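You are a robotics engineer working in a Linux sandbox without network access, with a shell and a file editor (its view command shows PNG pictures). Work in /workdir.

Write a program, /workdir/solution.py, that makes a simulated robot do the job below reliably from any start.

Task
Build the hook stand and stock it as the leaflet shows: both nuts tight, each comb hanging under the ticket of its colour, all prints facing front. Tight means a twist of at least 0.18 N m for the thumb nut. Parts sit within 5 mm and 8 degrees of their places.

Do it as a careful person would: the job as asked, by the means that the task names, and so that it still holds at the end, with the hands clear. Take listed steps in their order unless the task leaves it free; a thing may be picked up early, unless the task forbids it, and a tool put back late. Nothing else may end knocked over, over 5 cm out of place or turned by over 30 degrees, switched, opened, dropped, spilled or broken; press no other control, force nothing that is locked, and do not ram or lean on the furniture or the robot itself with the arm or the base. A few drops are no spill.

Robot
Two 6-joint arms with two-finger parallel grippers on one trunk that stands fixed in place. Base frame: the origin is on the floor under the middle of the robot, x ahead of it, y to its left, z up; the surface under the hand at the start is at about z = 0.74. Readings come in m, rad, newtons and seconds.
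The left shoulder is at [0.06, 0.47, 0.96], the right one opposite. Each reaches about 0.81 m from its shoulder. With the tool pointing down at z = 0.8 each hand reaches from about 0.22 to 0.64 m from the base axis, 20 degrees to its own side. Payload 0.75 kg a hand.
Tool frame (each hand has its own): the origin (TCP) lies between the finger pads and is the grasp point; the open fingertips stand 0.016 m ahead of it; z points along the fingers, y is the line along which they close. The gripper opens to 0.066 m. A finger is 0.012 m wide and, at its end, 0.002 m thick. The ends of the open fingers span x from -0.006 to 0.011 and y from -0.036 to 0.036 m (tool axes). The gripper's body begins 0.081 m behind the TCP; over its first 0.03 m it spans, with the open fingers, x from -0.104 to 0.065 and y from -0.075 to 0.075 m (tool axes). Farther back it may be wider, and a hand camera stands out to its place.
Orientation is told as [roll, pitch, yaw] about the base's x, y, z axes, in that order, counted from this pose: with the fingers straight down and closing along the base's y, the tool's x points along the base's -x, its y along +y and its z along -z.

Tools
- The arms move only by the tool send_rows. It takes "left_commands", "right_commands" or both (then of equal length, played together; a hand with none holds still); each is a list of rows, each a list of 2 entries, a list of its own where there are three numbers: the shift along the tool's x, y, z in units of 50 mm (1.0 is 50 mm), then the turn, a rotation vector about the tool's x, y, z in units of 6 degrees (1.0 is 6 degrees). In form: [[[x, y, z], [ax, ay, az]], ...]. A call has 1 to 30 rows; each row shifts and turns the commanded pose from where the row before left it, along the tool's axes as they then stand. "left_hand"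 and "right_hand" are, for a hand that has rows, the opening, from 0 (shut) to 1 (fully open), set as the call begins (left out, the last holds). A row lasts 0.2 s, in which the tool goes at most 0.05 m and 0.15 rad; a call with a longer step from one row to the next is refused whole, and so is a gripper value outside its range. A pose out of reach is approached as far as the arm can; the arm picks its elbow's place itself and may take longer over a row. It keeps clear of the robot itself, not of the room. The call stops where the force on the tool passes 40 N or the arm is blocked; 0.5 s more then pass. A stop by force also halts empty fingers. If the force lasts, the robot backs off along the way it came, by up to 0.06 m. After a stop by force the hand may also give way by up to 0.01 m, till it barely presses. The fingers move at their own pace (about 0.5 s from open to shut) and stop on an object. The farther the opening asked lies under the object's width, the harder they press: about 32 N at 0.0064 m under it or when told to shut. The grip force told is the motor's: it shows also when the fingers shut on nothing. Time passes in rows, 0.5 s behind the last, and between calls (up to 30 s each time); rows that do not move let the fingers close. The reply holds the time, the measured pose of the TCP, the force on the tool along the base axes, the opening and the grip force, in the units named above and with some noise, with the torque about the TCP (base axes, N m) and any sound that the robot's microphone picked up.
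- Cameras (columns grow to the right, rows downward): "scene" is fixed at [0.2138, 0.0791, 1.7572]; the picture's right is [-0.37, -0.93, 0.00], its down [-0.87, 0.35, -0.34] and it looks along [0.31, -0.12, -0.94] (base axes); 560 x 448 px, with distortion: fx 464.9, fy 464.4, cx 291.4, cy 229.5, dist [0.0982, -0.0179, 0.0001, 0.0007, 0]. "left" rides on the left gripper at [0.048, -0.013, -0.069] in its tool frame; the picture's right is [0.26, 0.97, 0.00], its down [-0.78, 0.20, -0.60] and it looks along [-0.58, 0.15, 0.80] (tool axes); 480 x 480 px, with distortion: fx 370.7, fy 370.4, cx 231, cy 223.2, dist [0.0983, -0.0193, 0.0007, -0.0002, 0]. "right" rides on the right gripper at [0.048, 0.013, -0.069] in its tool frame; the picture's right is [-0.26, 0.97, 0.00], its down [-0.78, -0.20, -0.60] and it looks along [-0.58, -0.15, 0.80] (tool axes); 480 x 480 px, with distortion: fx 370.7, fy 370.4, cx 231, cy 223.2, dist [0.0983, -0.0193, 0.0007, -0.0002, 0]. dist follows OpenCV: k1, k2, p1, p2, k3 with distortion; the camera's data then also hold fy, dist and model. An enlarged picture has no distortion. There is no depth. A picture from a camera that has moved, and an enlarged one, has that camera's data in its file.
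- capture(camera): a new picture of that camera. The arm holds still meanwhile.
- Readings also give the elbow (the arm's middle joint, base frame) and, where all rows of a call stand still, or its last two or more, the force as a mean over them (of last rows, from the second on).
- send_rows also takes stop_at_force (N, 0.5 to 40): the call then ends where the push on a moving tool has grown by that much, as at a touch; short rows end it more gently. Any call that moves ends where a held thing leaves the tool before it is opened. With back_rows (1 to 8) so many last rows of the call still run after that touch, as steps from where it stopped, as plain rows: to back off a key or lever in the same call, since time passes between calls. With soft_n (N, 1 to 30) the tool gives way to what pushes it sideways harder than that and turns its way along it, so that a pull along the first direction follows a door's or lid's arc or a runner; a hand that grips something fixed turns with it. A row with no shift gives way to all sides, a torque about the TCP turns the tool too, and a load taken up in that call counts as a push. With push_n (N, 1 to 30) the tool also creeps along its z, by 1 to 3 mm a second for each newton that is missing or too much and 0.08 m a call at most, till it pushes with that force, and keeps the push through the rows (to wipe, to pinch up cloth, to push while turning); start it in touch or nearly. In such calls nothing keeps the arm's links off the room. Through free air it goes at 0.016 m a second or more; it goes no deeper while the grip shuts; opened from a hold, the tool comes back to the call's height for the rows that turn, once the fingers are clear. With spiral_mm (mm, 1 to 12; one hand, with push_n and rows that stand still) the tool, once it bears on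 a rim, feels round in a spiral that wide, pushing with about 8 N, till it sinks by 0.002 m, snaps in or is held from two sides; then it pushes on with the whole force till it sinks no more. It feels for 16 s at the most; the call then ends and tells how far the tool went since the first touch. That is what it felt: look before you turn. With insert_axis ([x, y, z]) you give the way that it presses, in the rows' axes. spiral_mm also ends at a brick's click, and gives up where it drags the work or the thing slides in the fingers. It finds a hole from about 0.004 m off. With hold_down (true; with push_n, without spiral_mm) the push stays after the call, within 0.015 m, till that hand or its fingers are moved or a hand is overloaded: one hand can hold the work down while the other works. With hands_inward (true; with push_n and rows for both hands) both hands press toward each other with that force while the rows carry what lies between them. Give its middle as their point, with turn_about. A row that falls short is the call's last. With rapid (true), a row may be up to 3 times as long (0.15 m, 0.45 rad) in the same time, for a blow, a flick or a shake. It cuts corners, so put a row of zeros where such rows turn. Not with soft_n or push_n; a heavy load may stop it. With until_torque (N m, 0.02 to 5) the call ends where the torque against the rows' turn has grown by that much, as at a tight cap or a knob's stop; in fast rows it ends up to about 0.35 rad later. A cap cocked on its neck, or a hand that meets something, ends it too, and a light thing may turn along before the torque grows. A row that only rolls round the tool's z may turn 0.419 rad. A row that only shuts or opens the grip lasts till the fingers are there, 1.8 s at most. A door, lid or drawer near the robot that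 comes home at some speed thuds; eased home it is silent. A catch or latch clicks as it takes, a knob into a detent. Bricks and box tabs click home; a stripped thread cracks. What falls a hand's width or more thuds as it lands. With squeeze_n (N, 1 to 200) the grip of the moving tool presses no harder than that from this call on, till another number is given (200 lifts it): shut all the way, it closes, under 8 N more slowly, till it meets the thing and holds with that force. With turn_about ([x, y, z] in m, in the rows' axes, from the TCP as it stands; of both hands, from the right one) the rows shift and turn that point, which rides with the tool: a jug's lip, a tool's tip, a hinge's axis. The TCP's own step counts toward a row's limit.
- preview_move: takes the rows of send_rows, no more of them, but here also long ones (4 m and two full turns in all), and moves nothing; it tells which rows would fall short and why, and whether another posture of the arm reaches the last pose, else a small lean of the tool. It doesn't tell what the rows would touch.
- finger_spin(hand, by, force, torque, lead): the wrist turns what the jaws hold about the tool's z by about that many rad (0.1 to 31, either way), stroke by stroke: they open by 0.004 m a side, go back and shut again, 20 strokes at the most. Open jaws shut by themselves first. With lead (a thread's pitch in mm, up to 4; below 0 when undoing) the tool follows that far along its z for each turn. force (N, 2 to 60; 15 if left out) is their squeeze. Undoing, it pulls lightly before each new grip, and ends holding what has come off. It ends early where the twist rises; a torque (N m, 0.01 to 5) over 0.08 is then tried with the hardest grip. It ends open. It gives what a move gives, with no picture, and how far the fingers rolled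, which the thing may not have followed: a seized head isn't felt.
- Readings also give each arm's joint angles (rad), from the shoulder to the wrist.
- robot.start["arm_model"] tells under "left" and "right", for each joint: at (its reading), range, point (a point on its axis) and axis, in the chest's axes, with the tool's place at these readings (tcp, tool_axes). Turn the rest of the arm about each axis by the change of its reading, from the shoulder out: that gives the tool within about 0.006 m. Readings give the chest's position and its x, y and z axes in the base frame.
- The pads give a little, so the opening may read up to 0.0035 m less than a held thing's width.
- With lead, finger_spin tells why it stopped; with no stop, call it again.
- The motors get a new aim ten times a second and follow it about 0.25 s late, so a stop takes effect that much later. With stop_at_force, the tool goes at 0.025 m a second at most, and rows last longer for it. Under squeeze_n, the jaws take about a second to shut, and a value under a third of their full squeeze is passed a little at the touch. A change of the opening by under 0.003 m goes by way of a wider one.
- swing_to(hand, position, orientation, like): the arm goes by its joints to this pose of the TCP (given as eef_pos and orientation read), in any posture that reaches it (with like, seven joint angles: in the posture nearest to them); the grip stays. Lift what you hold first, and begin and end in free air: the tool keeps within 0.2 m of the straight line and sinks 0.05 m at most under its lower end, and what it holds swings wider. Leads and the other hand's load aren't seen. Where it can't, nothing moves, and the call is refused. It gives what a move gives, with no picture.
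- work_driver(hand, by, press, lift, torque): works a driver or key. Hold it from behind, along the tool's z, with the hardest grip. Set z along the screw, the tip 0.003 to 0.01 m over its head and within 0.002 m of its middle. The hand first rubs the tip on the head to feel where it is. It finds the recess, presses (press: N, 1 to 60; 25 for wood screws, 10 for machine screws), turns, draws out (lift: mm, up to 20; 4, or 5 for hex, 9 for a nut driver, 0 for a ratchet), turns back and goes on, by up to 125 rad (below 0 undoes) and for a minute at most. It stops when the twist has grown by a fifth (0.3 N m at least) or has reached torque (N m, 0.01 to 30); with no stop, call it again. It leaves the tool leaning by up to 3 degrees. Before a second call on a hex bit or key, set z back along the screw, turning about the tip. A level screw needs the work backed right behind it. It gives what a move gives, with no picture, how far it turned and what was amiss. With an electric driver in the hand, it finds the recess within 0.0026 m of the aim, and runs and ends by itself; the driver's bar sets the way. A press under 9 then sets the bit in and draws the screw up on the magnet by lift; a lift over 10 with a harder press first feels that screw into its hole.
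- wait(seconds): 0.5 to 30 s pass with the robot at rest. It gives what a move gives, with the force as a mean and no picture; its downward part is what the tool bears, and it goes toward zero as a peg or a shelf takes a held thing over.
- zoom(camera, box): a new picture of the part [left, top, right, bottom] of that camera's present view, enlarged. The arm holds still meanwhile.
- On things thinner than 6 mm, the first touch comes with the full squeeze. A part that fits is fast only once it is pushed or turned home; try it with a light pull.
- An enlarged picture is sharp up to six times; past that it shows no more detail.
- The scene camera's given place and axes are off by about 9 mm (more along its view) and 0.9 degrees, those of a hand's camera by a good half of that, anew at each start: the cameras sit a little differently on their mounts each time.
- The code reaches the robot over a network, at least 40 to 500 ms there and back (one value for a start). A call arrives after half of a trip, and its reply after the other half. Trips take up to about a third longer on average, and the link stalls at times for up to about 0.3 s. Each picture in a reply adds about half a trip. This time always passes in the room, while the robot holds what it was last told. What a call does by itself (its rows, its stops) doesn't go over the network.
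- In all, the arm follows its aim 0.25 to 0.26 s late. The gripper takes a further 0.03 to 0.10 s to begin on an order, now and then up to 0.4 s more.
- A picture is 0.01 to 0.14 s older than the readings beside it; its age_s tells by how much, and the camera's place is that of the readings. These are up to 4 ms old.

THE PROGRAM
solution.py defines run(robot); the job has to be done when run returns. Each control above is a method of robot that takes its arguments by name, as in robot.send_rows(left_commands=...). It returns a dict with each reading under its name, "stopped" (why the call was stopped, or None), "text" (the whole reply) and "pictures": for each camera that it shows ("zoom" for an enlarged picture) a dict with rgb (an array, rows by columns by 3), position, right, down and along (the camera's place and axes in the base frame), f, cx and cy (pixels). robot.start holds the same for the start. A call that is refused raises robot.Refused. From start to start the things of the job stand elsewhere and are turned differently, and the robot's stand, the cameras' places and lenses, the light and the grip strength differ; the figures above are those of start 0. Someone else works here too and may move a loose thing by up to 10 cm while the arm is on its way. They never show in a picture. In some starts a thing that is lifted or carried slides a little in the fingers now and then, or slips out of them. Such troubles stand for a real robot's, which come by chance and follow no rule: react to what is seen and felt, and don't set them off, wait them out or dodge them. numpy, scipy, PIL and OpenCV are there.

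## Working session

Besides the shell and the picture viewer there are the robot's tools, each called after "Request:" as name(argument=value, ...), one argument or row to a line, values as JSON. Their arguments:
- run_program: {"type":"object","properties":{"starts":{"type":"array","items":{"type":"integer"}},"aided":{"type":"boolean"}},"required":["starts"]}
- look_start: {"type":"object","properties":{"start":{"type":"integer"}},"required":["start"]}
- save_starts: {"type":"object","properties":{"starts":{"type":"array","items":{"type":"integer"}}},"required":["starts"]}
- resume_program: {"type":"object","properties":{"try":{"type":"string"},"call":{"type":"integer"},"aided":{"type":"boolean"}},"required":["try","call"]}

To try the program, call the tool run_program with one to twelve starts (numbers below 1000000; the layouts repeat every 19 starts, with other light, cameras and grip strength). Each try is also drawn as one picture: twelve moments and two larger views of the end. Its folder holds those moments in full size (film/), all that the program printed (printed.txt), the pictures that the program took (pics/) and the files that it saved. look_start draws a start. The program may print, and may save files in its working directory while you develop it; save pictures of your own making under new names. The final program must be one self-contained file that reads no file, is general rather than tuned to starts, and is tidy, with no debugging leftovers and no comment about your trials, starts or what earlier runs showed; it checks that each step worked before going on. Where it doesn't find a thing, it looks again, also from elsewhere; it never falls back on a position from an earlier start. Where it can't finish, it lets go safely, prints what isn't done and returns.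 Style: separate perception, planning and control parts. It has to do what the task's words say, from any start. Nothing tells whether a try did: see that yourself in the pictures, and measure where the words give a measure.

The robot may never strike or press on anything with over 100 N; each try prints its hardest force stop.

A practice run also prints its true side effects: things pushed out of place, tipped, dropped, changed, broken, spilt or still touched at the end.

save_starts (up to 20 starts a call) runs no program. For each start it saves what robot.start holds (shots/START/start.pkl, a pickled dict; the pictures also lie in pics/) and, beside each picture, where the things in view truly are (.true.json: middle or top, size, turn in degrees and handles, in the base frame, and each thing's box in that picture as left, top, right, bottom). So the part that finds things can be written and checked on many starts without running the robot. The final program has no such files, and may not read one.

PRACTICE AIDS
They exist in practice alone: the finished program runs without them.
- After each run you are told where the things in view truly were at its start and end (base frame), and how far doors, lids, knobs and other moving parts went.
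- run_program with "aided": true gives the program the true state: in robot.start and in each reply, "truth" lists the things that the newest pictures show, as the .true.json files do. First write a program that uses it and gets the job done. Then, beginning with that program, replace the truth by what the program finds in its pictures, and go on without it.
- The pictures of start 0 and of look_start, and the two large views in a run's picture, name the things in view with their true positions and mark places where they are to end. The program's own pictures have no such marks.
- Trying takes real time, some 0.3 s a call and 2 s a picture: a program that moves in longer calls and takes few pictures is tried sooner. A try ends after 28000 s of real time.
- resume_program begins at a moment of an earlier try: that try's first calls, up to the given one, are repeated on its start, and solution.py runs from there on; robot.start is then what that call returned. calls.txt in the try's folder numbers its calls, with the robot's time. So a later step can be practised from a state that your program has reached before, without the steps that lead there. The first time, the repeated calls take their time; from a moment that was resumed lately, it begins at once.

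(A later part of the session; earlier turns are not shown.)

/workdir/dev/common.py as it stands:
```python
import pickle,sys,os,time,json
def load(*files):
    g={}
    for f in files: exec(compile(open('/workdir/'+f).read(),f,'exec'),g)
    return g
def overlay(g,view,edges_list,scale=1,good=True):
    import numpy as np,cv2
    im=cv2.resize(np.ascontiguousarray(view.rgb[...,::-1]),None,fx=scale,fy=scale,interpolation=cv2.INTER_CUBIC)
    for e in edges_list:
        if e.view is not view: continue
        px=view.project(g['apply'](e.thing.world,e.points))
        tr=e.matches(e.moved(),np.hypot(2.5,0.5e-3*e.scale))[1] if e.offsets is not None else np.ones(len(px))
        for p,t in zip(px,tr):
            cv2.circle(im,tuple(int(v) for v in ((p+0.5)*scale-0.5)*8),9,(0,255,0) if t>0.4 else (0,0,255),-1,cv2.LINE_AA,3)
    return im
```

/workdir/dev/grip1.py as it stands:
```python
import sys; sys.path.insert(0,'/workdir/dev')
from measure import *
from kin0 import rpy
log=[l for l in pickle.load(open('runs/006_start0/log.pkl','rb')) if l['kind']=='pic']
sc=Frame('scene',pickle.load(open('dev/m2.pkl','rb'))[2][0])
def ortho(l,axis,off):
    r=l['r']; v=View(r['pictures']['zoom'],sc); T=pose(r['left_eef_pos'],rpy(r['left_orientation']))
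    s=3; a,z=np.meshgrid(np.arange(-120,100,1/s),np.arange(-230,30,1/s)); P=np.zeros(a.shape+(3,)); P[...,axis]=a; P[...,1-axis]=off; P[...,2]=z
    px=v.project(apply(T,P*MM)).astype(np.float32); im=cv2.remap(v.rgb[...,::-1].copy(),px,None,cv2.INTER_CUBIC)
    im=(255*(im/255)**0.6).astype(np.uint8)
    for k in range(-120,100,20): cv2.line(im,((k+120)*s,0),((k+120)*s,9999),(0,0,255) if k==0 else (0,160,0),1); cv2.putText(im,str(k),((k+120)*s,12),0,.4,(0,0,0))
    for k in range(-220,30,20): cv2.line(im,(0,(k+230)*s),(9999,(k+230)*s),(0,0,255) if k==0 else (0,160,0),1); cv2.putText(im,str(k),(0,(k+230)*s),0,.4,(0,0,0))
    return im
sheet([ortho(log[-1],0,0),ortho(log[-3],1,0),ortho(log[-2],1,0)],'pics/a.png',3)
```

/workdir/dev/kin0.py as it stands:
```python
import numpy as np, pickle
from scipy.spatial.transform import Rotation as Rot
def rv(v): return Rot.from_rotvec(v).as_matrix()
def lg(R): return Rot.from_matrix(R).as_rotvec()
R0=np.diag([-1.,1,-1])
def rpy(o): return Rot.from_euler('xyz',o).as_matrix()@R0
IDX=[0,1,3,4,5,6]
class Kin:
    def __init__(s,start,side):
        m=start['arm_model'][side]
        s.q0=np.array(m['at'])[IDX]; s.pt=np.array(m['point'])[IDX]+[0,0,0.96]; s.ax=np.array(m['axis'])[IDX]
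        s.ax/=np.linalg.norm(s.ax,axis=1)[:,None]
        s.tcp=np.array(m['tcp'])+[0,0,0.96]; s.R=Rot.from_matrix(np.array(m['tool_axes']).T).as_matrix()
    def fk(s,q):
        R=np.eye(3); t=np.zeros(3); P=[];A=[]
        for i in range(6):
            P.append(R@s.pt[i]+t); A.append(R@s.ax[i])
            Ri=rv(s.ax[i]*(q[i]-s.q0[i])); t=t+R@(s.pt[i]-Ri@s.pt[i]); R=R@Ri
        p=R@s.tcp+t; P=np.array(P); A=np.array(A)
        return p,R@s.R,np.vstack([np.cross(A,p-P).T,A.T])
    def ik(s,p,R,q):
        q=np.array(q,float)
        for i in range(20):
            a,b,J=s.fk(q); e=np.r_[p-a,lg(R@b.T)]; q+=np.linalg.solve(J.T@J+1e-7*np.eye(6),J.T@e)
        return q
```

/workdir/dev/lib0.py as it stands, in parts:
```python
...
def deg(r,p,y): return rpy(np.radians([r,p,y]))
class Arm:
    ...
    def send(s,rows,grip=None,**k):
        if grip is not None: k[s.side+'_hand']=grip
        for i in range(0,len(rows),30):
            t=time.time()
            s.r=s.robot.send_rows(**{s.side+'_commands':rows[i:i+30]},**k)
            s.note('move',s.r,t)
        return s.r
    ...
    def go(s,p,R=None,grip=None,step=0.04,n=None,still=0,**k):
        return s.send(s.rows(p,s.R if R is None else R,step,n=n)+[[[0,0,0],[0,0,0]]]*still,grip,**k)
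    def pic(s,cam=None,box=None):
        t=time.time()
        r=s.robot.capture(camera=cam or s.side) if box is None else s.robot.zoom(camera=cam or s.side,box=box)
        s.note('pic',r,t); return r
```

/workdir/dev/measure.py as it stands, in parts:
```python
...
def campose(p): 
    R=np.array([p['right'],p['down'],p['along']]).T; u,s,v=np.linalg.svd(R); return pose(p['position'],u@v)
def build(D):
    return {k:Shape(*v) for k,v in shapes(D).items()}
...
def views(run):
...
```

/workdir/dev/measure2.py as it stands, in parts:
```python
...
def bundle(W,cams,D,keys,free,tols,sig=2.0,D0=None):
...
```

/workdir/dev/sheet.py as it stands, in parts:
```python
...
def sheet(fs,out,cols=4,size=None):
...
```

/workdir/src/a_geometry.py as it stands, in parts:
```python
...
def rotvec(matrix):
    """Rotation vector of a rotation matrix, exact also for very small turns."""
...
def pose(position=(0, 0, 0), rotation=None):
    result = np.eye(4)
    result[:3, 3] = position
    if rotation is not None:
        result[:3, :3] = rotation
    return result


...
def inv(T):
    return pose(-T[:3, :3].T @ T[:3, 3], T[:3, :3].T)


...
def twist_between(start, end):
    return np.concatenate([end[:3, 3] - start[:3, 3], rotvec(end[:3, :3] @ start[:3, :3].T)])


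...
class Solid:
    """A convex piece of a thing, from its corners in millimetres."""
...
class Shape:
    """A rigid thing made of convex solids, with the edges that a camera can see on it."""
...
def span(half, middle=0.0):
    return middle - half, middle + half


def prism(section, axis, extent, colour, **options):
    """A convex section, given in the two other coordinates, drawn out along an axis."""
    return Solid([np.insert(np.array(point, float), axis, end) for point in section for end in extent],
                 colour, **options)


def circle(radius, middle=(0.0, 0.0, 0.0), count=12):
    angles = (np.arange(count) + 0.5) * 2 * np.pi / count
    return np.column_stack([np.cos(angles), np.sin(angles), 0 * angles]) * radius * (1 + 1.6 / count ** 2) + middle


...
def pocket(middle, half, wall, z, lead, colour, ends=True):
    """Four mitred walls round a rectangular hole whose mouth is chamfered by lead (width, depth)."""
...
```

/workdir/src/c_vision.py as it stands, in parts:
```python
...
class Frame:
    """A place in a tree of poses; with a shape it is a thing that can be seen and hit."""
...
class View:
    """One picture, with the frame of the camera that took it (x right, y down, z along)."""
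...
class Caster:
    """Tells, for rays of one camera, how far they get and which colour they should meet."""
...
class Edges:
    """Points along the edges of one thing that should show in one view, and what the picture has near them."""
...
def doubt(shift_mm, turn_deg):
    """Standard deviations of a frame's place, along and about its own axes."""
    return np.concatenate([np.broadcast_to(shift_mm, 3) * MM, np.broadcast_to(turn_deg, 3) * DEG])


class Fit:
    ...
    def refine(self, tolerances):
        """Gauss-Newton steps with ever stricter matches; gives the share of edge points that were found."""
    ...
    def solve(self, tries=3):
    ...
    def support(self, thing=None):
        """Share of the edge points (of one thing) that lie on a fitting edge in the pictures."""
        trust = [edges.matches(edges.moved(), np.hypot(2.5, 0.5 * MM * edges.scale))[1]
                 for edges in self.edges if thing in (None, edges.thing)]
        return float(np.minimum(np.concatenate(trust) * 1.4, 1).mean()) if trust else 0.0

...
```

View /workdir/pics/a.png

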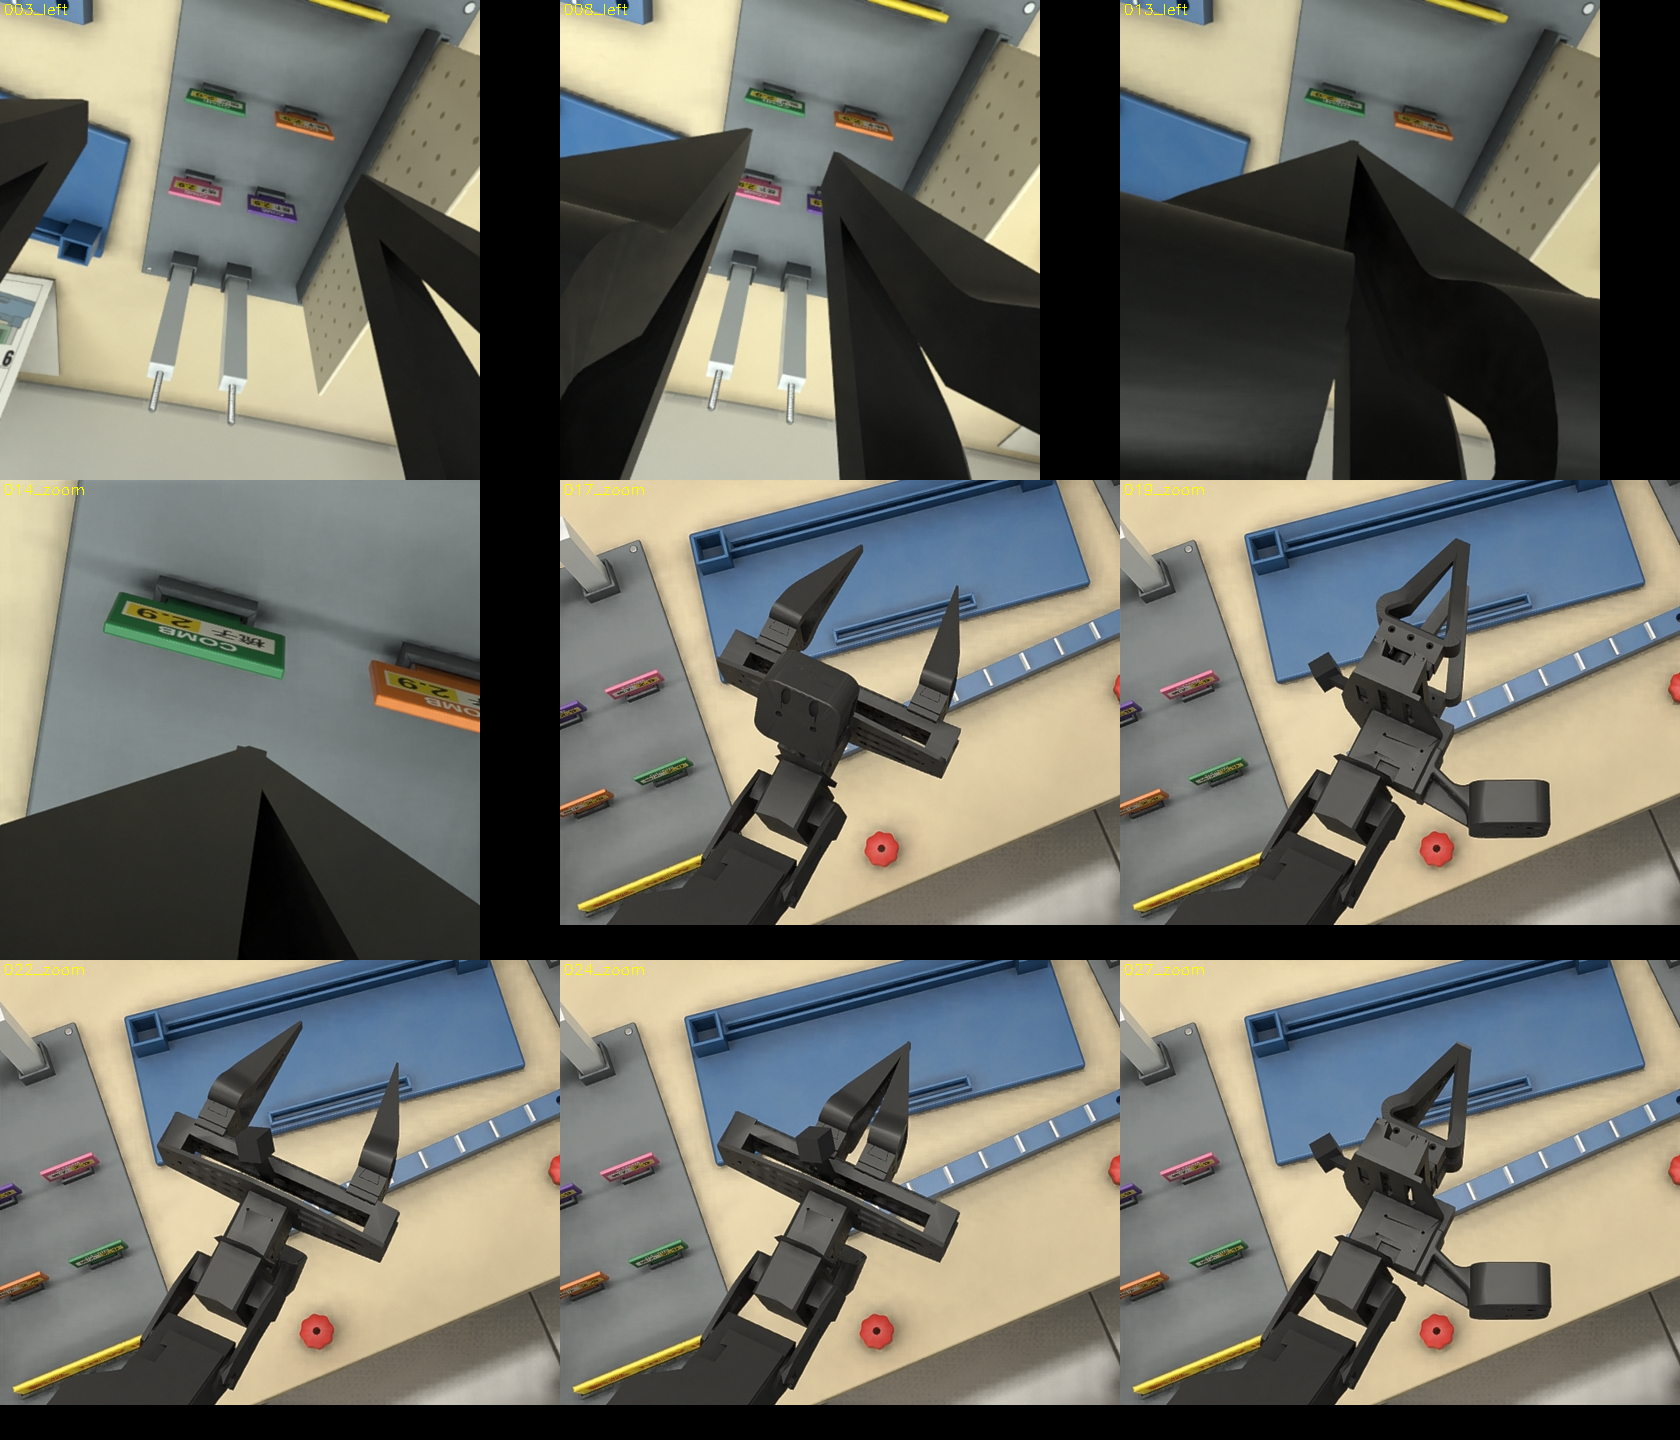

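```bash
cd /workdir; rm -f pics/a.png; python3 - <<'E'
import re
s=open('dev/grip1.py').read()
s=s.replace("log=[l for l in pickle.load(open('runs/006_start0/log.pkl','rb')) if l['kind']=='pic']","""log=[]
for l in pickle.load(open('runs/006_start0/log.pkl','rb')):
    if l['kind']=='move': last=l['r']
    else: print(list(l['r'].keys())); l['r']={**last,**l['r']}; log.append(l)""")
open('dev/grip1.py','w').write(s)
E
python3 dev/grip1.py | sort | uniq -c
```

```text
      5 ['stopped', 'text', '2.55 times; it has an f, cx and cy of its own', 'pictures']
      1 ['stopped', 'text', '3.01 times; it has an f, cx and cy of its own', 'pictures']
      5 ['stopped', 'text', 'taken', 'pictures']
```

View /workdir/pics/a.png

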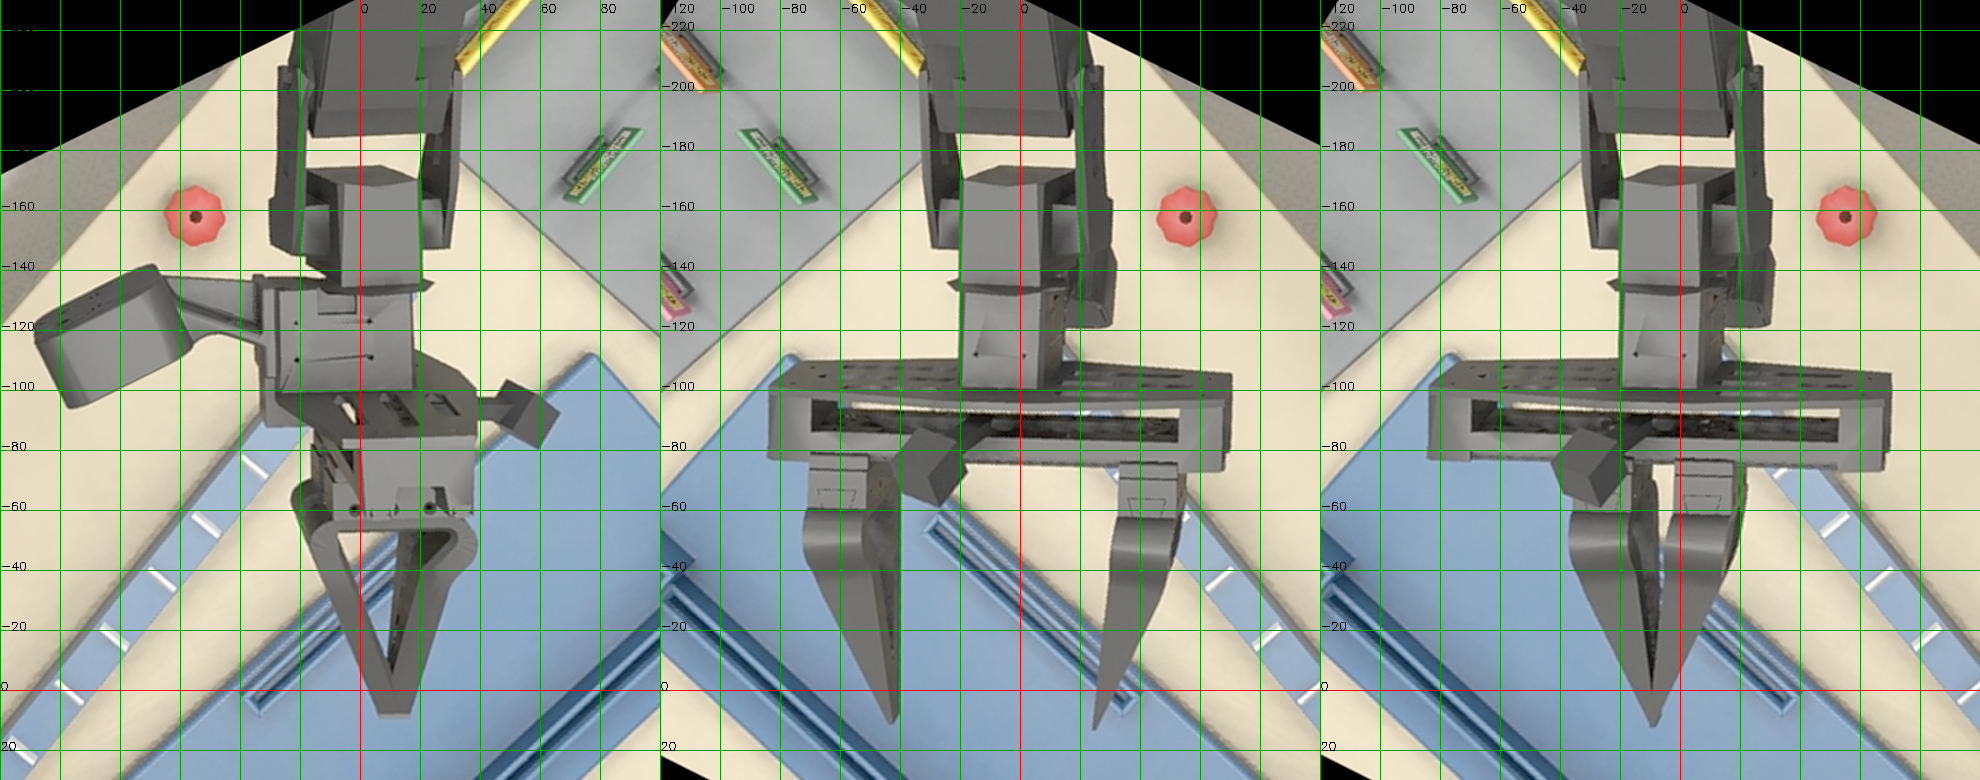

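```bash
cd /workdir; rm -f pics/a.png; cat > dev/grip2.py <<'E'
import sys; sys.path.insert(0,'/workdir/dev')
import measure, measure2
from measure2 import *
from kin0 import rpy
F=dict(xa=-2.5,xb=7.5,t0=2.,y0=0.,xk=21.,tk=16.,yk=1.,xr=-22.,tr=21.,yr=1.5)
def fshapes(F):
    class N: pass
    d=N(); d.__dict__.update(F); S={}
    for n,s in(('fa',1),('fb',-1)):
        # two struts and the tip
        def strut(x0,x1,z1,y1,t1,w):
            return Solid([(x,s*y,z) for x,z,ys in((x0,16,(d.y0,d.y0+d.t0)),(x0+w,16,(d.y0,d.y0+d.t0)),(x1,z1,(y1,t1)),(x1+w,z1,(y1,t1))) for y in ys],(46,46,43))
        S[n]=[strut(d.xb,d.xk,-28,d.yk,d.tk,-5),strut(d.xa,d.xr,-45,d.yr,d.tr,5),prism([(14,-28),(d.xk,-28),(30,-40),(29,-60),(-22,-60),(-24,-52)][:4]+[(14,-60)],1,(s*2,s*21),(46,46,43),edges=False)],[]
    return S
measure2.shapes=fshapes; measure2.build=lambda F:{k:Shape(*v) for k,v in fshapes(F).items()}
S=measure2.build(F)
MOUNT={}
st=pickle.load(open('shots/0/start.pkl','rb'))
for s in('left','right'):
    MOUNT[s]=inv(pose(st[s+'_eef_pos'],rpy(st[s+'_orientation'])))@campose(st['pictures'][s]); print(s,MOUNT[s][:3,3]*1000,rotvec(MOUNT[s][:3,:3]).round(5).tolist())
sets=[]
def add(view,hand,width):
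    fs={}
    for n,s in(('fa',1),('fb',-1)): fs[n]=Frame(n,pose((0,s*width/2,0)),hand,S[n]); fs[n].kind=n
    sets.append((view,fs))
origin=Frame('o',np.eye(4)); free={}; cam=None
sc=Frame('scene',pickle.load(open('dev/m2.pkl','rb'))[2][0])
for l in pickle.load(open('runs/006_start0/log.pkl','rb')):
    if l['kind']=='move': last=l['r']; continue
    (k,p),=l['r']['pictures'].items()
    if p['position'][2]<1.5:
        if cam is None: cam=Frame('cam',MOUNT['left'].copy()); free[cam]=doubt(3,.4)
        add(View(p,cam),origin,last['left_width']); print(last['left_width'])
    else:
        h=Frame('h',pose(last['left_eef_pos'],rpy(last['left_orientation']))); free[h]=doubt(6,2); add(View(p,sc),h,last['left_width'])
for i in range(1,19):
    st=pickle.load(open(f'shots/{i}/start.pkl','rb'))
    for s in('left','right'):
        c=Frame(s,MOUNT[s].copy()); free[c]=doubt(3,.4); add(View(st['pictures'][s],c),origin,st[s+'_width'])
class Multi(Fit):
    def sample(self):
        self.edges=[]
        for v,fs in sets:
            if v not in self.views: continue
            c=Caster(v.camera.world,list(fs.values()))
            for t in fs.values():
                e=Edges(v,t,c,6,400)
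                k=(e.strength>0.4)&(e.points[:,2]>-0.026)
                for a in'edge fraction points pixels across along contrast strength scale'.split(): setattr(e,a,getattr(e,a)[k])
                if len(e)>3: self.edges.append(e)
        return True
measure2.Fit=Multi
pri={f:f.local.copy() for f in free}
def place():
  for f in free:
    vs=[v for v,fs in sets if v.camera is f or fs['fa'].parent is f]
    f.local=pri[f].copy(); ft=Multi(vs,[],[],{f:free[f]}).solve(3); f.sup=ft.support()
place()
class C: pass
c=C(); c.views=[v for v,_ in sets]
W={(i,n):t for i,(v,fs) in enumerate(sets) for n,t in fs.items()}
for it,tols in enumerate(((10,8,6,4),(6,4,3,2),(3,2,1.5),(2,1.5,1),(1.5,1),(1.5,1))):
    sd=bundle(W,[c],F,[k for k in F if k not in('xb',)],free,tols,sig=1.5)
    if it<4: place()
    print({k:round(float(v),2) for k,v in F.items()})
tw=np.array([twist_between(pri[f],f.local) for f in free if f.name in('left','right')])*[1e3,1e3,1e3,57.3,57.3,57.3]
print(tw.mean(0),tw.std(0),np.abs(tw).max(0),np.array([f.sup for f in free]))
for f in list(free)[:6]: print(f.name,twist_between(pri[f],f.local)*[1e3,1e3,1e3,57.3,57.3,57.3])
ft=Multi(c.views[:11],[],[],{origin:doubt(1e-3,1e-3)}); ft.refine((1,))
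sheet([overlay(g,c.views[i],ft.edges) for i in(0,2,4,6,7,10)],'pics/a.png',3)
E
python3 dev/grip2.py
```

```text
left [ 47.59 -12.7  -69.7 ] [-0.54422, -0.41798, 1.26529]
right [ 47.29  12.33 -69.71] [-0.44875, -0.58221, 1.75932]
0.0659
0.0401
0.0199
0.0062
0.0001
0.0001
{'xa': -3.06, 'xb': 7.5, 't0': -2.11, 'y0': -0.0, 'xk': 17.28, 'tk': 19.03, 'yk': -0.42, 'xr': -21.29, 'tr': 30.41, 'yr': 3.52}
{'xa': -2.34, 'xb': 7.5, 't0': -1.64, 'y0': -0.17, 'xk': 15.88, 'tk': 22.27, 'yk': -3.27, 'xr': -21.99, 'tr': 30.52, 'yr': 3.68}
{'xa': -2.15, 'xb': 7.5, 't0': -1.87, 'y0': 0.26, 'xk': 16.07, 'tk': 21.01, 'yk': -3.94, 'xr': -22.29, 'tr': 30.66, 'yr': 3.93}
{'xa': -2.14, 'xb': 7.5, 't0': -1.79, 'y0': 0.41, 'xk': 16.17, 'tk': 20.54, 'yk': -4.05, 'xr': -22.6, 'tr': 31.32, 'yr': 4.18}
{'xa': -2.19, 'xb': 7.5, 't0': -1.71, 'y0': 0.47, 'xk': 16.37, 'tk': 19.89, 'yk': -4.22, 'xr': -22.72, 'tr': 31.73, 'yr': 4.33}
{'xa': -2.24, 'xb': 7.5, 't0': -1.69, 'y0': 0.59, 'xk': 16.52, 'tk': 19.6, 'yk': -4.33, 'xr': -22.79, 'tr': 32.06, 'yr': 4.48}
[-1.23  0.7   0.23 -0.13 -0.16  0.03] [3.45 3.01 2.4  0.37 0.36 0.58] [8.57 6.15 4.61 0.91 1.01 1.76] [0.56 0.61 0.6  0.79 0.97 0.7  0.86 0.87 0.83 0.53 0.87 0.95 0.9  0.56 0.62 0.82 0.86 0.74 0.81 0.88 0.9  0.9  0.44 0.84 0.61 0.54 0.92 0.45 0.82 0.74 0.58 0.35 0.91 0.96 0.82 0.9  0.75 0.59 0.92
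 0.84 0.9  0.8 ]
cam [-4.36  2.39  1.66  0.67  0.47  0.1 ]
h [-5.15 12.2  13.12 -2.59 -4.47  0.07]
h [ 1.77  9.88 -0.28  2.11  2.39  3.97]
h [-5.   11.95 17.78  1.84  1.52  1.29]
h [ 2.33 10.35 -0.39  2.08 -4.86 -1.04]
h [-0.12 11.68  3.67 -6.51  1.29  0.65]
```

View /workdir/pics/a.png

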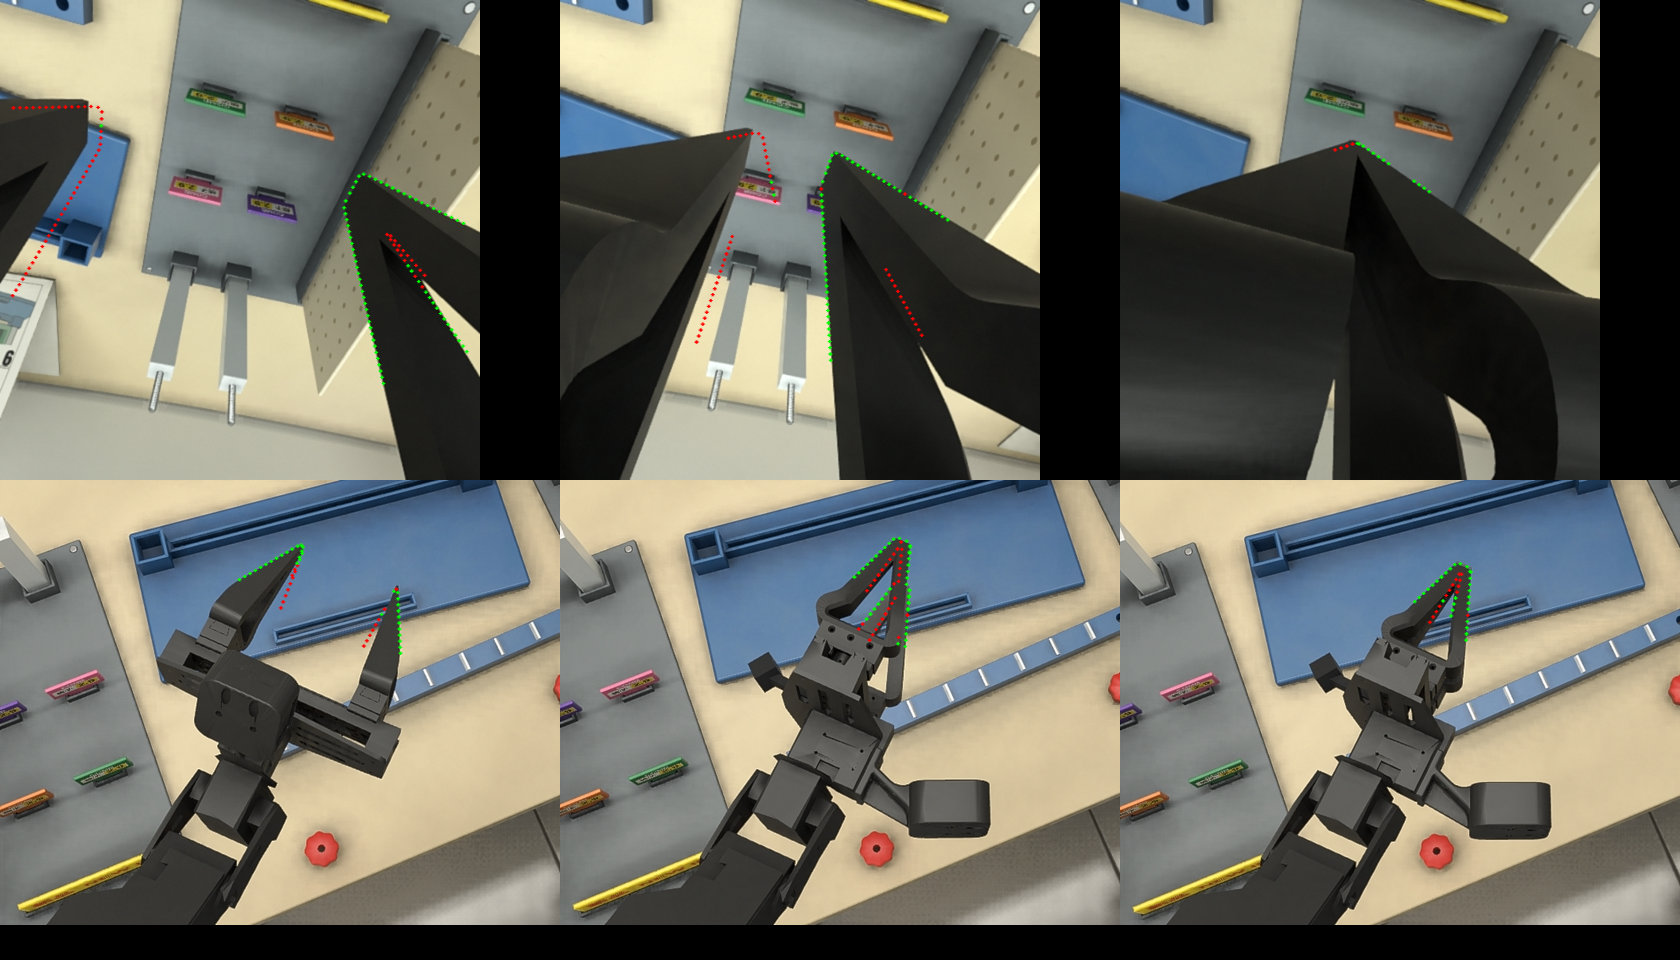

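```bash
cd /workdir; rm -f pics/a.png; python3 - <<'E'
s=open('dev/grip2.py').read()
a=s.index("F=dict("); b=s.index("measure2.shapes")
s=s[:a]+'''F=dict(xa=-2.5,xb=7.5,t0=1.5,y0=0.,xk=22.,tk=18.,yk=1.5,xr=-20.)
def fshapes(F):
    class N: pass
    d=N(); d.__dict__.update(F); S={}
    for n,s in(('fa',1),('fb',-1)):
        S[n]=[Solid([(x,s*y,16) for x in(d.xa,d.xb) for y in(d.y0,d.y0+d.t0)]+[(x,s*y,-28) for x in(d.xr,d.xk) for y in(d.yk,d.tk)],(46,46,43)),
          prism([(14,-28),(d.xk,-28),(30,-40),(29,-60),(14,-60)],1,(s*2,s*21),(46,46,43),edges=False),prism([(d.xr,-28),(d.xr+6,-28),(-24,-55),(-29,-55)],1,(s*2,s*21),(46,46,43),edges=False)],[]
    return S
'''+s[b:]
s=s.replace("for it,tols in enumerate(((10,8,6,4),(6,4,3,2),(3,2,1.5),(2,1.5,1),(1.5,1),(1.5,1))):","for it,tols in enumerate(((10,8,6,4),(6,4,3,2),(3,2,1.5),(2,1.5,1),(1.5,1),(1.5,1))):")
s=s.replace("    if it<4: place()","    if it<5: place()")
s=s.replace("ft=Multi(vs,[],[],{f:free[f]}).solve(3); f.sup=ft.support()","ft=Multi(vs,[],[],{f:free[f]}).solve(3); ft.refine((12,8,5,3,2)); f.sup=ft.support()")
open('dev/grip2.py','w').write(s)
E
python3 dev/grip2.py | tail -14
```

```text
{'xa': -2.0, 'xb': 7.5, 't0': 0.81, 'y0': -0.56, 'xk': 18.28, 'tk': 18.33, 'yk': 3.0, 'xr': -16.43}
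{'xa': -2.59, 'xb': 7.5, 't0': 1.0, 'y0': -0.2, 'xk': 16.99, 'tk': 19.28, 'yk': 3.95, 'xr': -17.63}
{'xa': -2.53, 'xb': 7.5, 't0': 1.25, 'y0': -0.13, 'xk': 16.63, 'tk': 20.26, 'yk': 4.25, 'xr': -18.1}
{'xa': -2.51, 'xb': 7.5, 't0': 1.4, 'y0': -0.12, 'xk': 16.42, 'tk': 20.75, 'yk': 4.33, 'xr': -18.27}
{'xa': -2.51, 'xb': 7.5, 't0': 1.42, 'y0': -0.11, 'xk': 16.3, 'tk': 20.99, 'yk': 4.36, 'xr': -18.37}
{'xa': -2.5, 'xb': 7.5, 't0': 1.42, 'y0': -0.12, 'xk': 16.22, 'tk': 21.14, 'yk': 4.38, 'xr': -18.44}
[-1.22  0.68  0.21 -0.07 -0.11  0.05] [3.69 3.28 2.7  0.3  0.24 0.58] [8.05 7.75 6.07 0.55 0.73 1.6 ] [0.92 0.94 0.89 0.94 0.95 0.93 0.96 0.89 0.94 0.67 0.9  0.95 0.85 0.96 0.92 0.98 0.92 0.88 0.96 0.91 0.95 0.98 0.57 0.98 0.97 0.97 0.9  0.62 0.9  0.89 0.98 0.63 0.95 0.97 0.92 0.95 0.95 0.99 0.97
 0.94 0.9  0.92]
cam [-5.54  1.97  3.57 -0.07  0.34 -0.89]
h [ 1.54  9.56 -3.19  0.99  0.83  1.28]
h [ 2.14 10.36 -0.36  1.09  0.74  2.26]
h [ 2.41  9.45 -2.48  0.74  0.59  1.56]
h [ 0.56 10.56 -0.6  -2.01  0.9   0.87]
h [ 0.87 11.15  1.17  4.5   1.87  2.19]
```

View /workdir/pics/a.png

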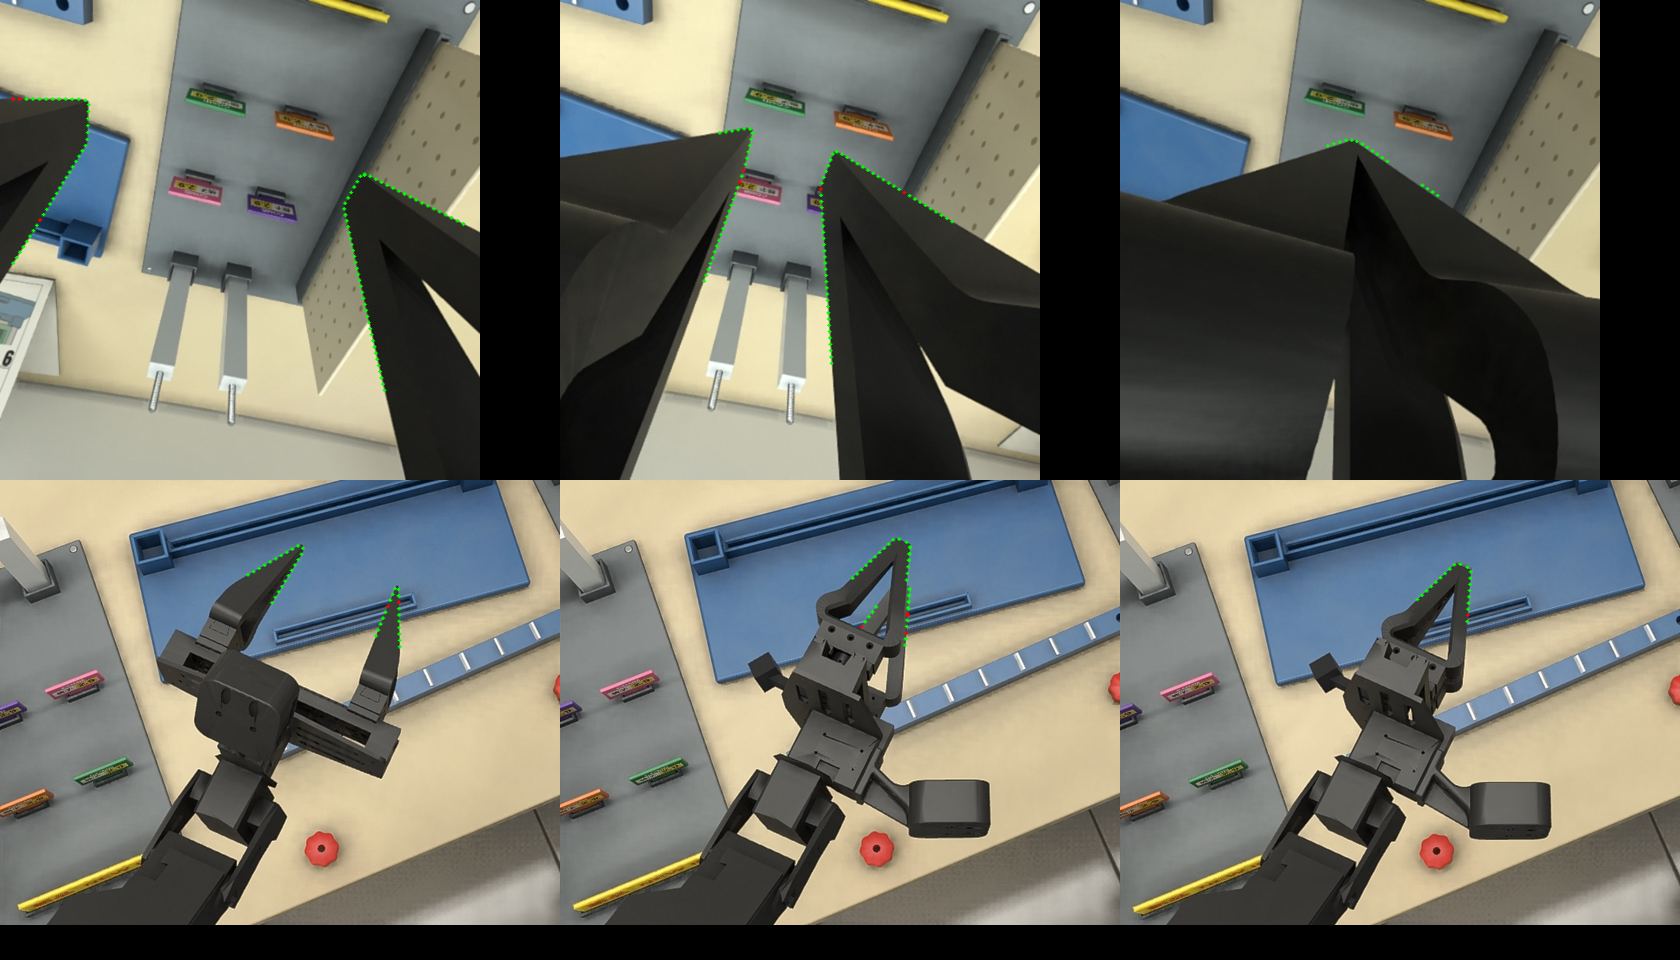

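```bash
cd /workdir; cat > src/b_parts.py <<'E'


# ======================================================================================
# The kit and the grippers, in millimetres. A part's x points to the stand's back, z up.
# ======================================================================================

TABLE_HEIGHT = 0.74
ROOM_GREY = np.array([150.0, 148.0, 138.0])
BLUE, STEEL, WHITE, WIRE = (62, 108, 160), (200, 203, 200), (195, 198, 194), (210, 208, 200)
HOLDER, MAT, WOOD, BOARD = (78, 80, 80), (100, 106, 108), (205, 190, 150), (250, 228, 180)
YELLOW, RED, BLACK, PAPER = (235, 205, 40), (195, 48, 42), (46, 46, 43), (235, 232, 220)
COLOURS = {"green": (25, 125, 65), "pink": (215, 105, 150), "orange": (225, 120, 45), "purple": (115, 65, 170)}

PLATE_TOP, SOCKET_TOP, GROOVE_TOP, SLOT_TOP = 14.0, 44.0, 31.6, 23.9
POST_X, POST_Y, SLOT_X = 42.8, 150.0, -61.2
POST_LENGTH, STUD_TOP, BAR_HEIGHT, NUT_HEIGHT = 135.0, 166.0, 20.0, 16.6
SEATS = dict(zip(COLOURS, (102.0, 34.0, -34.0, -102.0)))
RIBS = (-120, -84, -52, -16, 16, 52, 84, 120)
HOOK_FLOOR, HOOK_TOP, HOOK_LEG = 2.0, 13.1, 26.9
WIRE_Z, WIRE_BEND, WIRE_TIP = -18.8, -70.0, (-83.5, 0.0, -14.3)
CARD_HEIGHT, HOLE_LOW, HOLE_TOP = 110.0, 86.2, 96.2
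MAT_TOP, RAIL_X, RAIL_TOP = 6.0, -0.3, 46.1

# Places in the kit's frame, which lies on the table between the two mats.
UPRIGHT_HOLDERS = ((185, 245), (185, 305))
TICKET_HOLDERS = ((-5, 240), (75, 240), (-5, 310), (75, 310))
COMB_HOLDERS = ((179.8, -335), (99.8, -255), (179.8, -255), (99.8, -335))
HOOK_HOLDERS = (-233, -285, -337, -389)
PANEL_HOLDER, SIGN_HOLDER = (50, 380), (-85, 275)


def base_shape():
    plate = Solid([(x * (72.5 - cut), y * (170 - cut), z) for x in (-1, 1) for y in (-1, 1)
                   for cut, z in ((0.6, 2.5), (0, 3.1), (0, PLATE_TOP - 1.2), (1.2, PLATE_TOP))], BLUE)
    solids = [plate]
    for y in (POST_Y, -POST_Y):
        solids += pocket((POST_X, y), (10.45, 10.45), 3.8, (PLATE_TOP, SOCKET_TOP), (1.3, 2.4), BLUE)
    solids += pocket((POST_X, 0), (2.05, 135.7), 3.8, (PLATE_TOP, GROOVE_TOP), (1.2, 2.4), BLUE, ends=False)
    return Shape(solids + pocket((SLOT_X, 0), (2.4, 60.5), 3.9, (PLATE_TOP, SLOT_TOP), (1.4, 2.2), BLUE))


def bar_shape():
    ribs = [prism([(y - 1.5, 20), (y + 1.5, 20), (y + 1.5, 21.2), (y + 0.4, 23), (y - 0.4, 23), (y - 1.5, 21.2)],
                  0, span(9), STEEL) for y in RIBS]
    holes = [(circle(4.4, (0, y, BAR_HEIGHT))[::-1], UP, (30, 45, 60)) for y in (POST_Y, -POST_Y)]
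    return Shape([box(span(9.9), span(164), (0, BAR_HEIGHT), BLUE)] + ribs, holes)


def nut_shape():
    angles = np.arange(8) * np.pi / 4
    grip = prism(np.column_stack([np.cos(angles), np.sin(angles)]) * 14.5, 2, (4.6, NUT_HEIGHT), RED, smooth=True)
    return Shape([grip, rod((0, 0, 0), (0, 0, 4.6), 8, RED)],
                 [(circle(3.5, (0, 0, NUT_HEIGHT), 8)[::-1], UP, (60, 15, 12))])


def hook_shape():
    legs = [prism([(side * 13.4, 0), (side * 10.4, 0), (side * 10.4, 3 - drop), (side * 12.4, -drop),
                   (side * 13.4, -drop)], 1, span(14), WHITE) for side, drop in ((-1, HOOK_LEG), (1, 12))]
    wire = [rod((-13.4, 0, WIRE_Z), (WIRE_BEND, 0, WIRE_Z), 1.9, WIRE), rod((WIRE_BEND, 0, WIRE_Z), WIRE_TIP, 1.9, WIRE)]
    return Shape([box(span(13.4), span(14), (0, HOOK_FLOOR), WHITE)] + legs + wire
                 + pocket((0, 0), (1.9, 10.4), 3.4, (HOOK_FLOOR, HOOK_TOP), (1.25, 2.15), WHITE))


def comb_shape(colour):
    card, knee = span(1.15), HOLE_TOP - 3.5
    solids = [box(card, span(26), (0, HOLE_LOW), colour), box(card, span(26), (HOLE_TOP, CARD_HEIGHT), colour),
              box((-5, -1.15), span(15), (12, 78), colour, edges=False)]
    for side in (-1, 1):
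        solids.append(box(card, (side * 5.5, side * 26), (HOLE_LOW, knee), colour))
        solids.append(prism([(side * 26, knee), (side * 5.5, knee), (side * 2, HOLE_TOP), (side * 26, HOLE_TOP)],
                            0, card, colour))
    return Shape(solids)


def ticket_shape(colour):
    return Shape([box(span(1.4), span(23), (13.7, 41), colour), box(span(1.4), span(10), (0, 13.7), colour)])


def holder(middle, half, wall, top):
    return pocket(middle, half, wall, (MAT_TOP, top), (0.01, 0.01), HOLDER)


def left_mat_shape():
    solids = [box((-110, 214.2), (200.3, 405), (0, MAT_TOP), MAT)]
    for middle in UPRIGHT_HOLDERS:
        solids += holder(middle, (11.2, 11.2), 2.8, 26)
    for middle in TICKET_HOLDERS:
        solids += holder(middle, (2.2, 11.2), 2.7, 16.1)
    return Shape(solids + holder(SIGN_HOLDER, (2.4, 61), 2.9, 15.8) + holder(PANEL_HOLDER, (132.2, 1.9), 2.8, 32))


def right_mat_shape():
    solids = [box((-110, 214.2), (-414.7, -210.4), (0, MAT_TOP), MAT),
              box(span(9.5, RAIL_X), (-406.6, -215.3), (MAT_TOP, RAIL_TOP - 0.6), HOLDER)]
    for middle in COMB_HOLDERS:
        solids += holder(middle, (1.8, 27.2), 2.7, 21.2)
    return Shape(solids)


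def finger_shape(side):
    """One finger in the tool's axes, with its tip's inner face at y = 0."""
    blade = Solid([(x, side * y, 16) for x in (-1.3, 8.7) for y in (-0.1, 1.3)]
                  + [(x, side * y, -28) for x in (-17.2, 17.4) for y in (4.4, 21.1)], BLACK)
    root = Solid([(x, side * y, -28) for x in (-17.2, 17.4) for y in (4.4, 21.1)]
                 + [(x, side * y, z) for x, z in ((27, -38), (27, -70), (-26, -70), (-26, -50)) for y in (5.5, 26)],
                 BLACK, edges=False)
    return Shape([blade, root])


def hand_shape(side):
    plain = {"colour": BLACK, "edges": False}
    return Shape([box((-20, 30), span(76), (-102, -68), **plain), box((-36, 22), span(22), (-135, -80), **plain),
                  box((-108, -36), span(23), (-138, -86), **plain), box(span(33), span(33), (-215, -135), **plain),
                  box((41, 66), span(13, -side * 16), (-94, -69), **plain)])


SHAPES = {
    "base": base_shape(), "bar": bar_shape(), "nut": nut_shape(), "hook": hook_shape(),
    "upright": Shape([box(span(9.95), span(9.95), (0, POST_LENGTH), STEEL),
                      rod((0, 0, POST_LENGTH), (0, 0, STUD_TOP - 1), 2.9, WIRE)]),
    "panel": Shape([box(span(1.5), span(131), (0, 132), BOARD)]),
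    "sign": Shape([box(span(2), span(60), (0, 35.8), YELLOW)]),
    **{f"{name} comb": comb_shape(colour) for name, colour in COLOURS.items()},
    **{f"{name} ticket": ticket_shape(colour) for name, colour in COLOURS.items()},
    "left mat": left_mat_shape(), "right mat": right_mat_shape(),
    "table": Shape([box((-180, 470), (-500, 1200), (-30, 0), WOOD, edges=False)]),
}
E
cat > exp/e4.py <<'E'
def run(robot):
    log=[]
    L=Arm(robot,'left',log); R=Arm(robot,'right',log); K=Kin(robot.start,'left')
    R.go([0.22,-0.44,1.05],deg(0,0,0)); L.go([0.25,0.40,1.05],deg(0,0,0))
    for b in ([180,170,380,330],[50,190,220,400],[320,110,480,270]): L.pic('scene',b)
    p0=np.array([0.45,0.17,0.93]); R0_=deg(0,-15,-20)
    L.go(p0,R0_,still=3); q0=K.ik(p0,R0_,np.array(L.r['left_joint angles'])[IDX]); L.pic()
    def toq(qs,still=0):
        rows=[]
        for q in qs:
            p,Rm,_=K.fk(q); rows+=L.rows(p,Rm)
        L.send(rows+[[[0,0,0],[0,0,0]]]*still); log[-1]['q']=q.copy()
    q=q0.copy()
    for j in range(6):
        for sg,n in ((1,12),(-1,24),(1,16)):
            for i in range(n):
                q[j]+=sg*0.004; toq([q]); log[-1]['j']=j
                if i%4==3: L.pic()
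    rng=np.random.default_rng(0)
    amp=np.array([8,26,20,20,16,12])*1e-3
    for mode in range(3):
      for i in range(8):
        toq([q0+rng.choice([-1,1],6)*0.04])
        if mode==0: seq=[q0+amp*a*(-1)**k for k,a in enumerate(np.linspace(2,0,16))]
        if mode==1: seq=[q0+amp*a*(-1)**(k//2) for k,a in enumerate(np.linspace(1.5,0,24))]
        if mode==2: seq=[q0+amp*a*(-1)**k for k,a in enumerate(np.linspace(3,0.8,24))]+[q0]
        toq(seq); log[-1]['mode']=mode; L.pic()
    pickle.dump(log,open('log.pkl','wb'))
E
cat dev/kin0.py dev/lib0.py exp/e4.py > solution.py
```

```text
(no output)
```

Request:
run_program(
  starts=[0],
)

```text
start 0: the program ran to its end; ended at 599 s after 485 calls; force stops 0; side effects: none; picture: runs/007_start0/film.png
truly, at the start (base frame, m): hook stand base middle [0.577, -0.004, 0.762], turned -97.0 degrees; upright middle [0.655, 0.245, 0.829], turned -90.0 degrees; upright middle [0.655, 0.305, 0.829], turned -90.0 degrees; dotted back panel middle [0.52, 0.38, 0.812], turned 0.0 degrees; hook bar middle [0.438, -0.027, 0.751], turned -88.0 degrees; display hook middle [0.434, -0.233, 0.779], turned -90.0 degrees; green comb middle [0.647, -0.335, 0.801], turned -90.0 degrees; green ticket middle [0.465, 0.24, 0.766], turned -90.0 degrees; display hook middle [0.434, -0.285, 0.779], turned -90.0 degrees; pink comb middle [0.567, -0.255, 0.801], turned -90.0 degrees; pink ticket middle [0.545, 0.24, 0.766], turned -90.0 degrees; display hook middle [0.434, -0.337, 0.779], turned -90.0 degrees; orange comb middle [0.647, -0.255, 0.801], turned -90.0 degrees; orange ticket middle [0.465, 0.31, 0.766], turned -90.0 degrees; display hook middle [0.434, -0.389, 0.779], turned -90.0 degrees; purple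 comb middle [0.567, -0.335, 0.801], turned -90.0 degrees
truly, at the end (base frame, m): hook stand base middle [0.577, -0.004, 0.762], turned -97.0 degrees; upright middle [0.655, 0.245, 0.829], turned -90.0 degrees; upright middle [0.655, 0.305, 0.829], turned -90.0 degrees; dotted back panel middle [0.52, 0.38, 0.812], turned 0.0 degrees; hook bar middle [0.438, -0.027, 0.751], turned -88.0 degrees; display hook middle [0.434, -0.233, 0.779], turned -90.0 degrees; green comb middle [0.647, -0.335, 0.801], turned -90.0 degrees; green ticket middle [0.465, 0.24, 0.766], turned -90.0 degrees; display hook middle [0.434, -0.285, 0.779], turned -90.0 degrees; pink comb middle [0.567, -0.255, 0.801], turned -90.0 degrees; pink ticket middle [0.545, 0.24, 0.766], turned -90.0 degrees; display hook middle [0.434, -0.337, 0.779], turned -90.0 degrees; orange comb middle [0.647, -0.255, 0.801], turned -90.0 degrees; display hook middle [0.434, -0.389, 0.779], turned -90.0 degrees; purple comb middle [0.567, -0.335, 0.801], turned -90.0 degrees; purple ticket middle [0.545, 0.31, 0.766], turned -90.0 degrees
```

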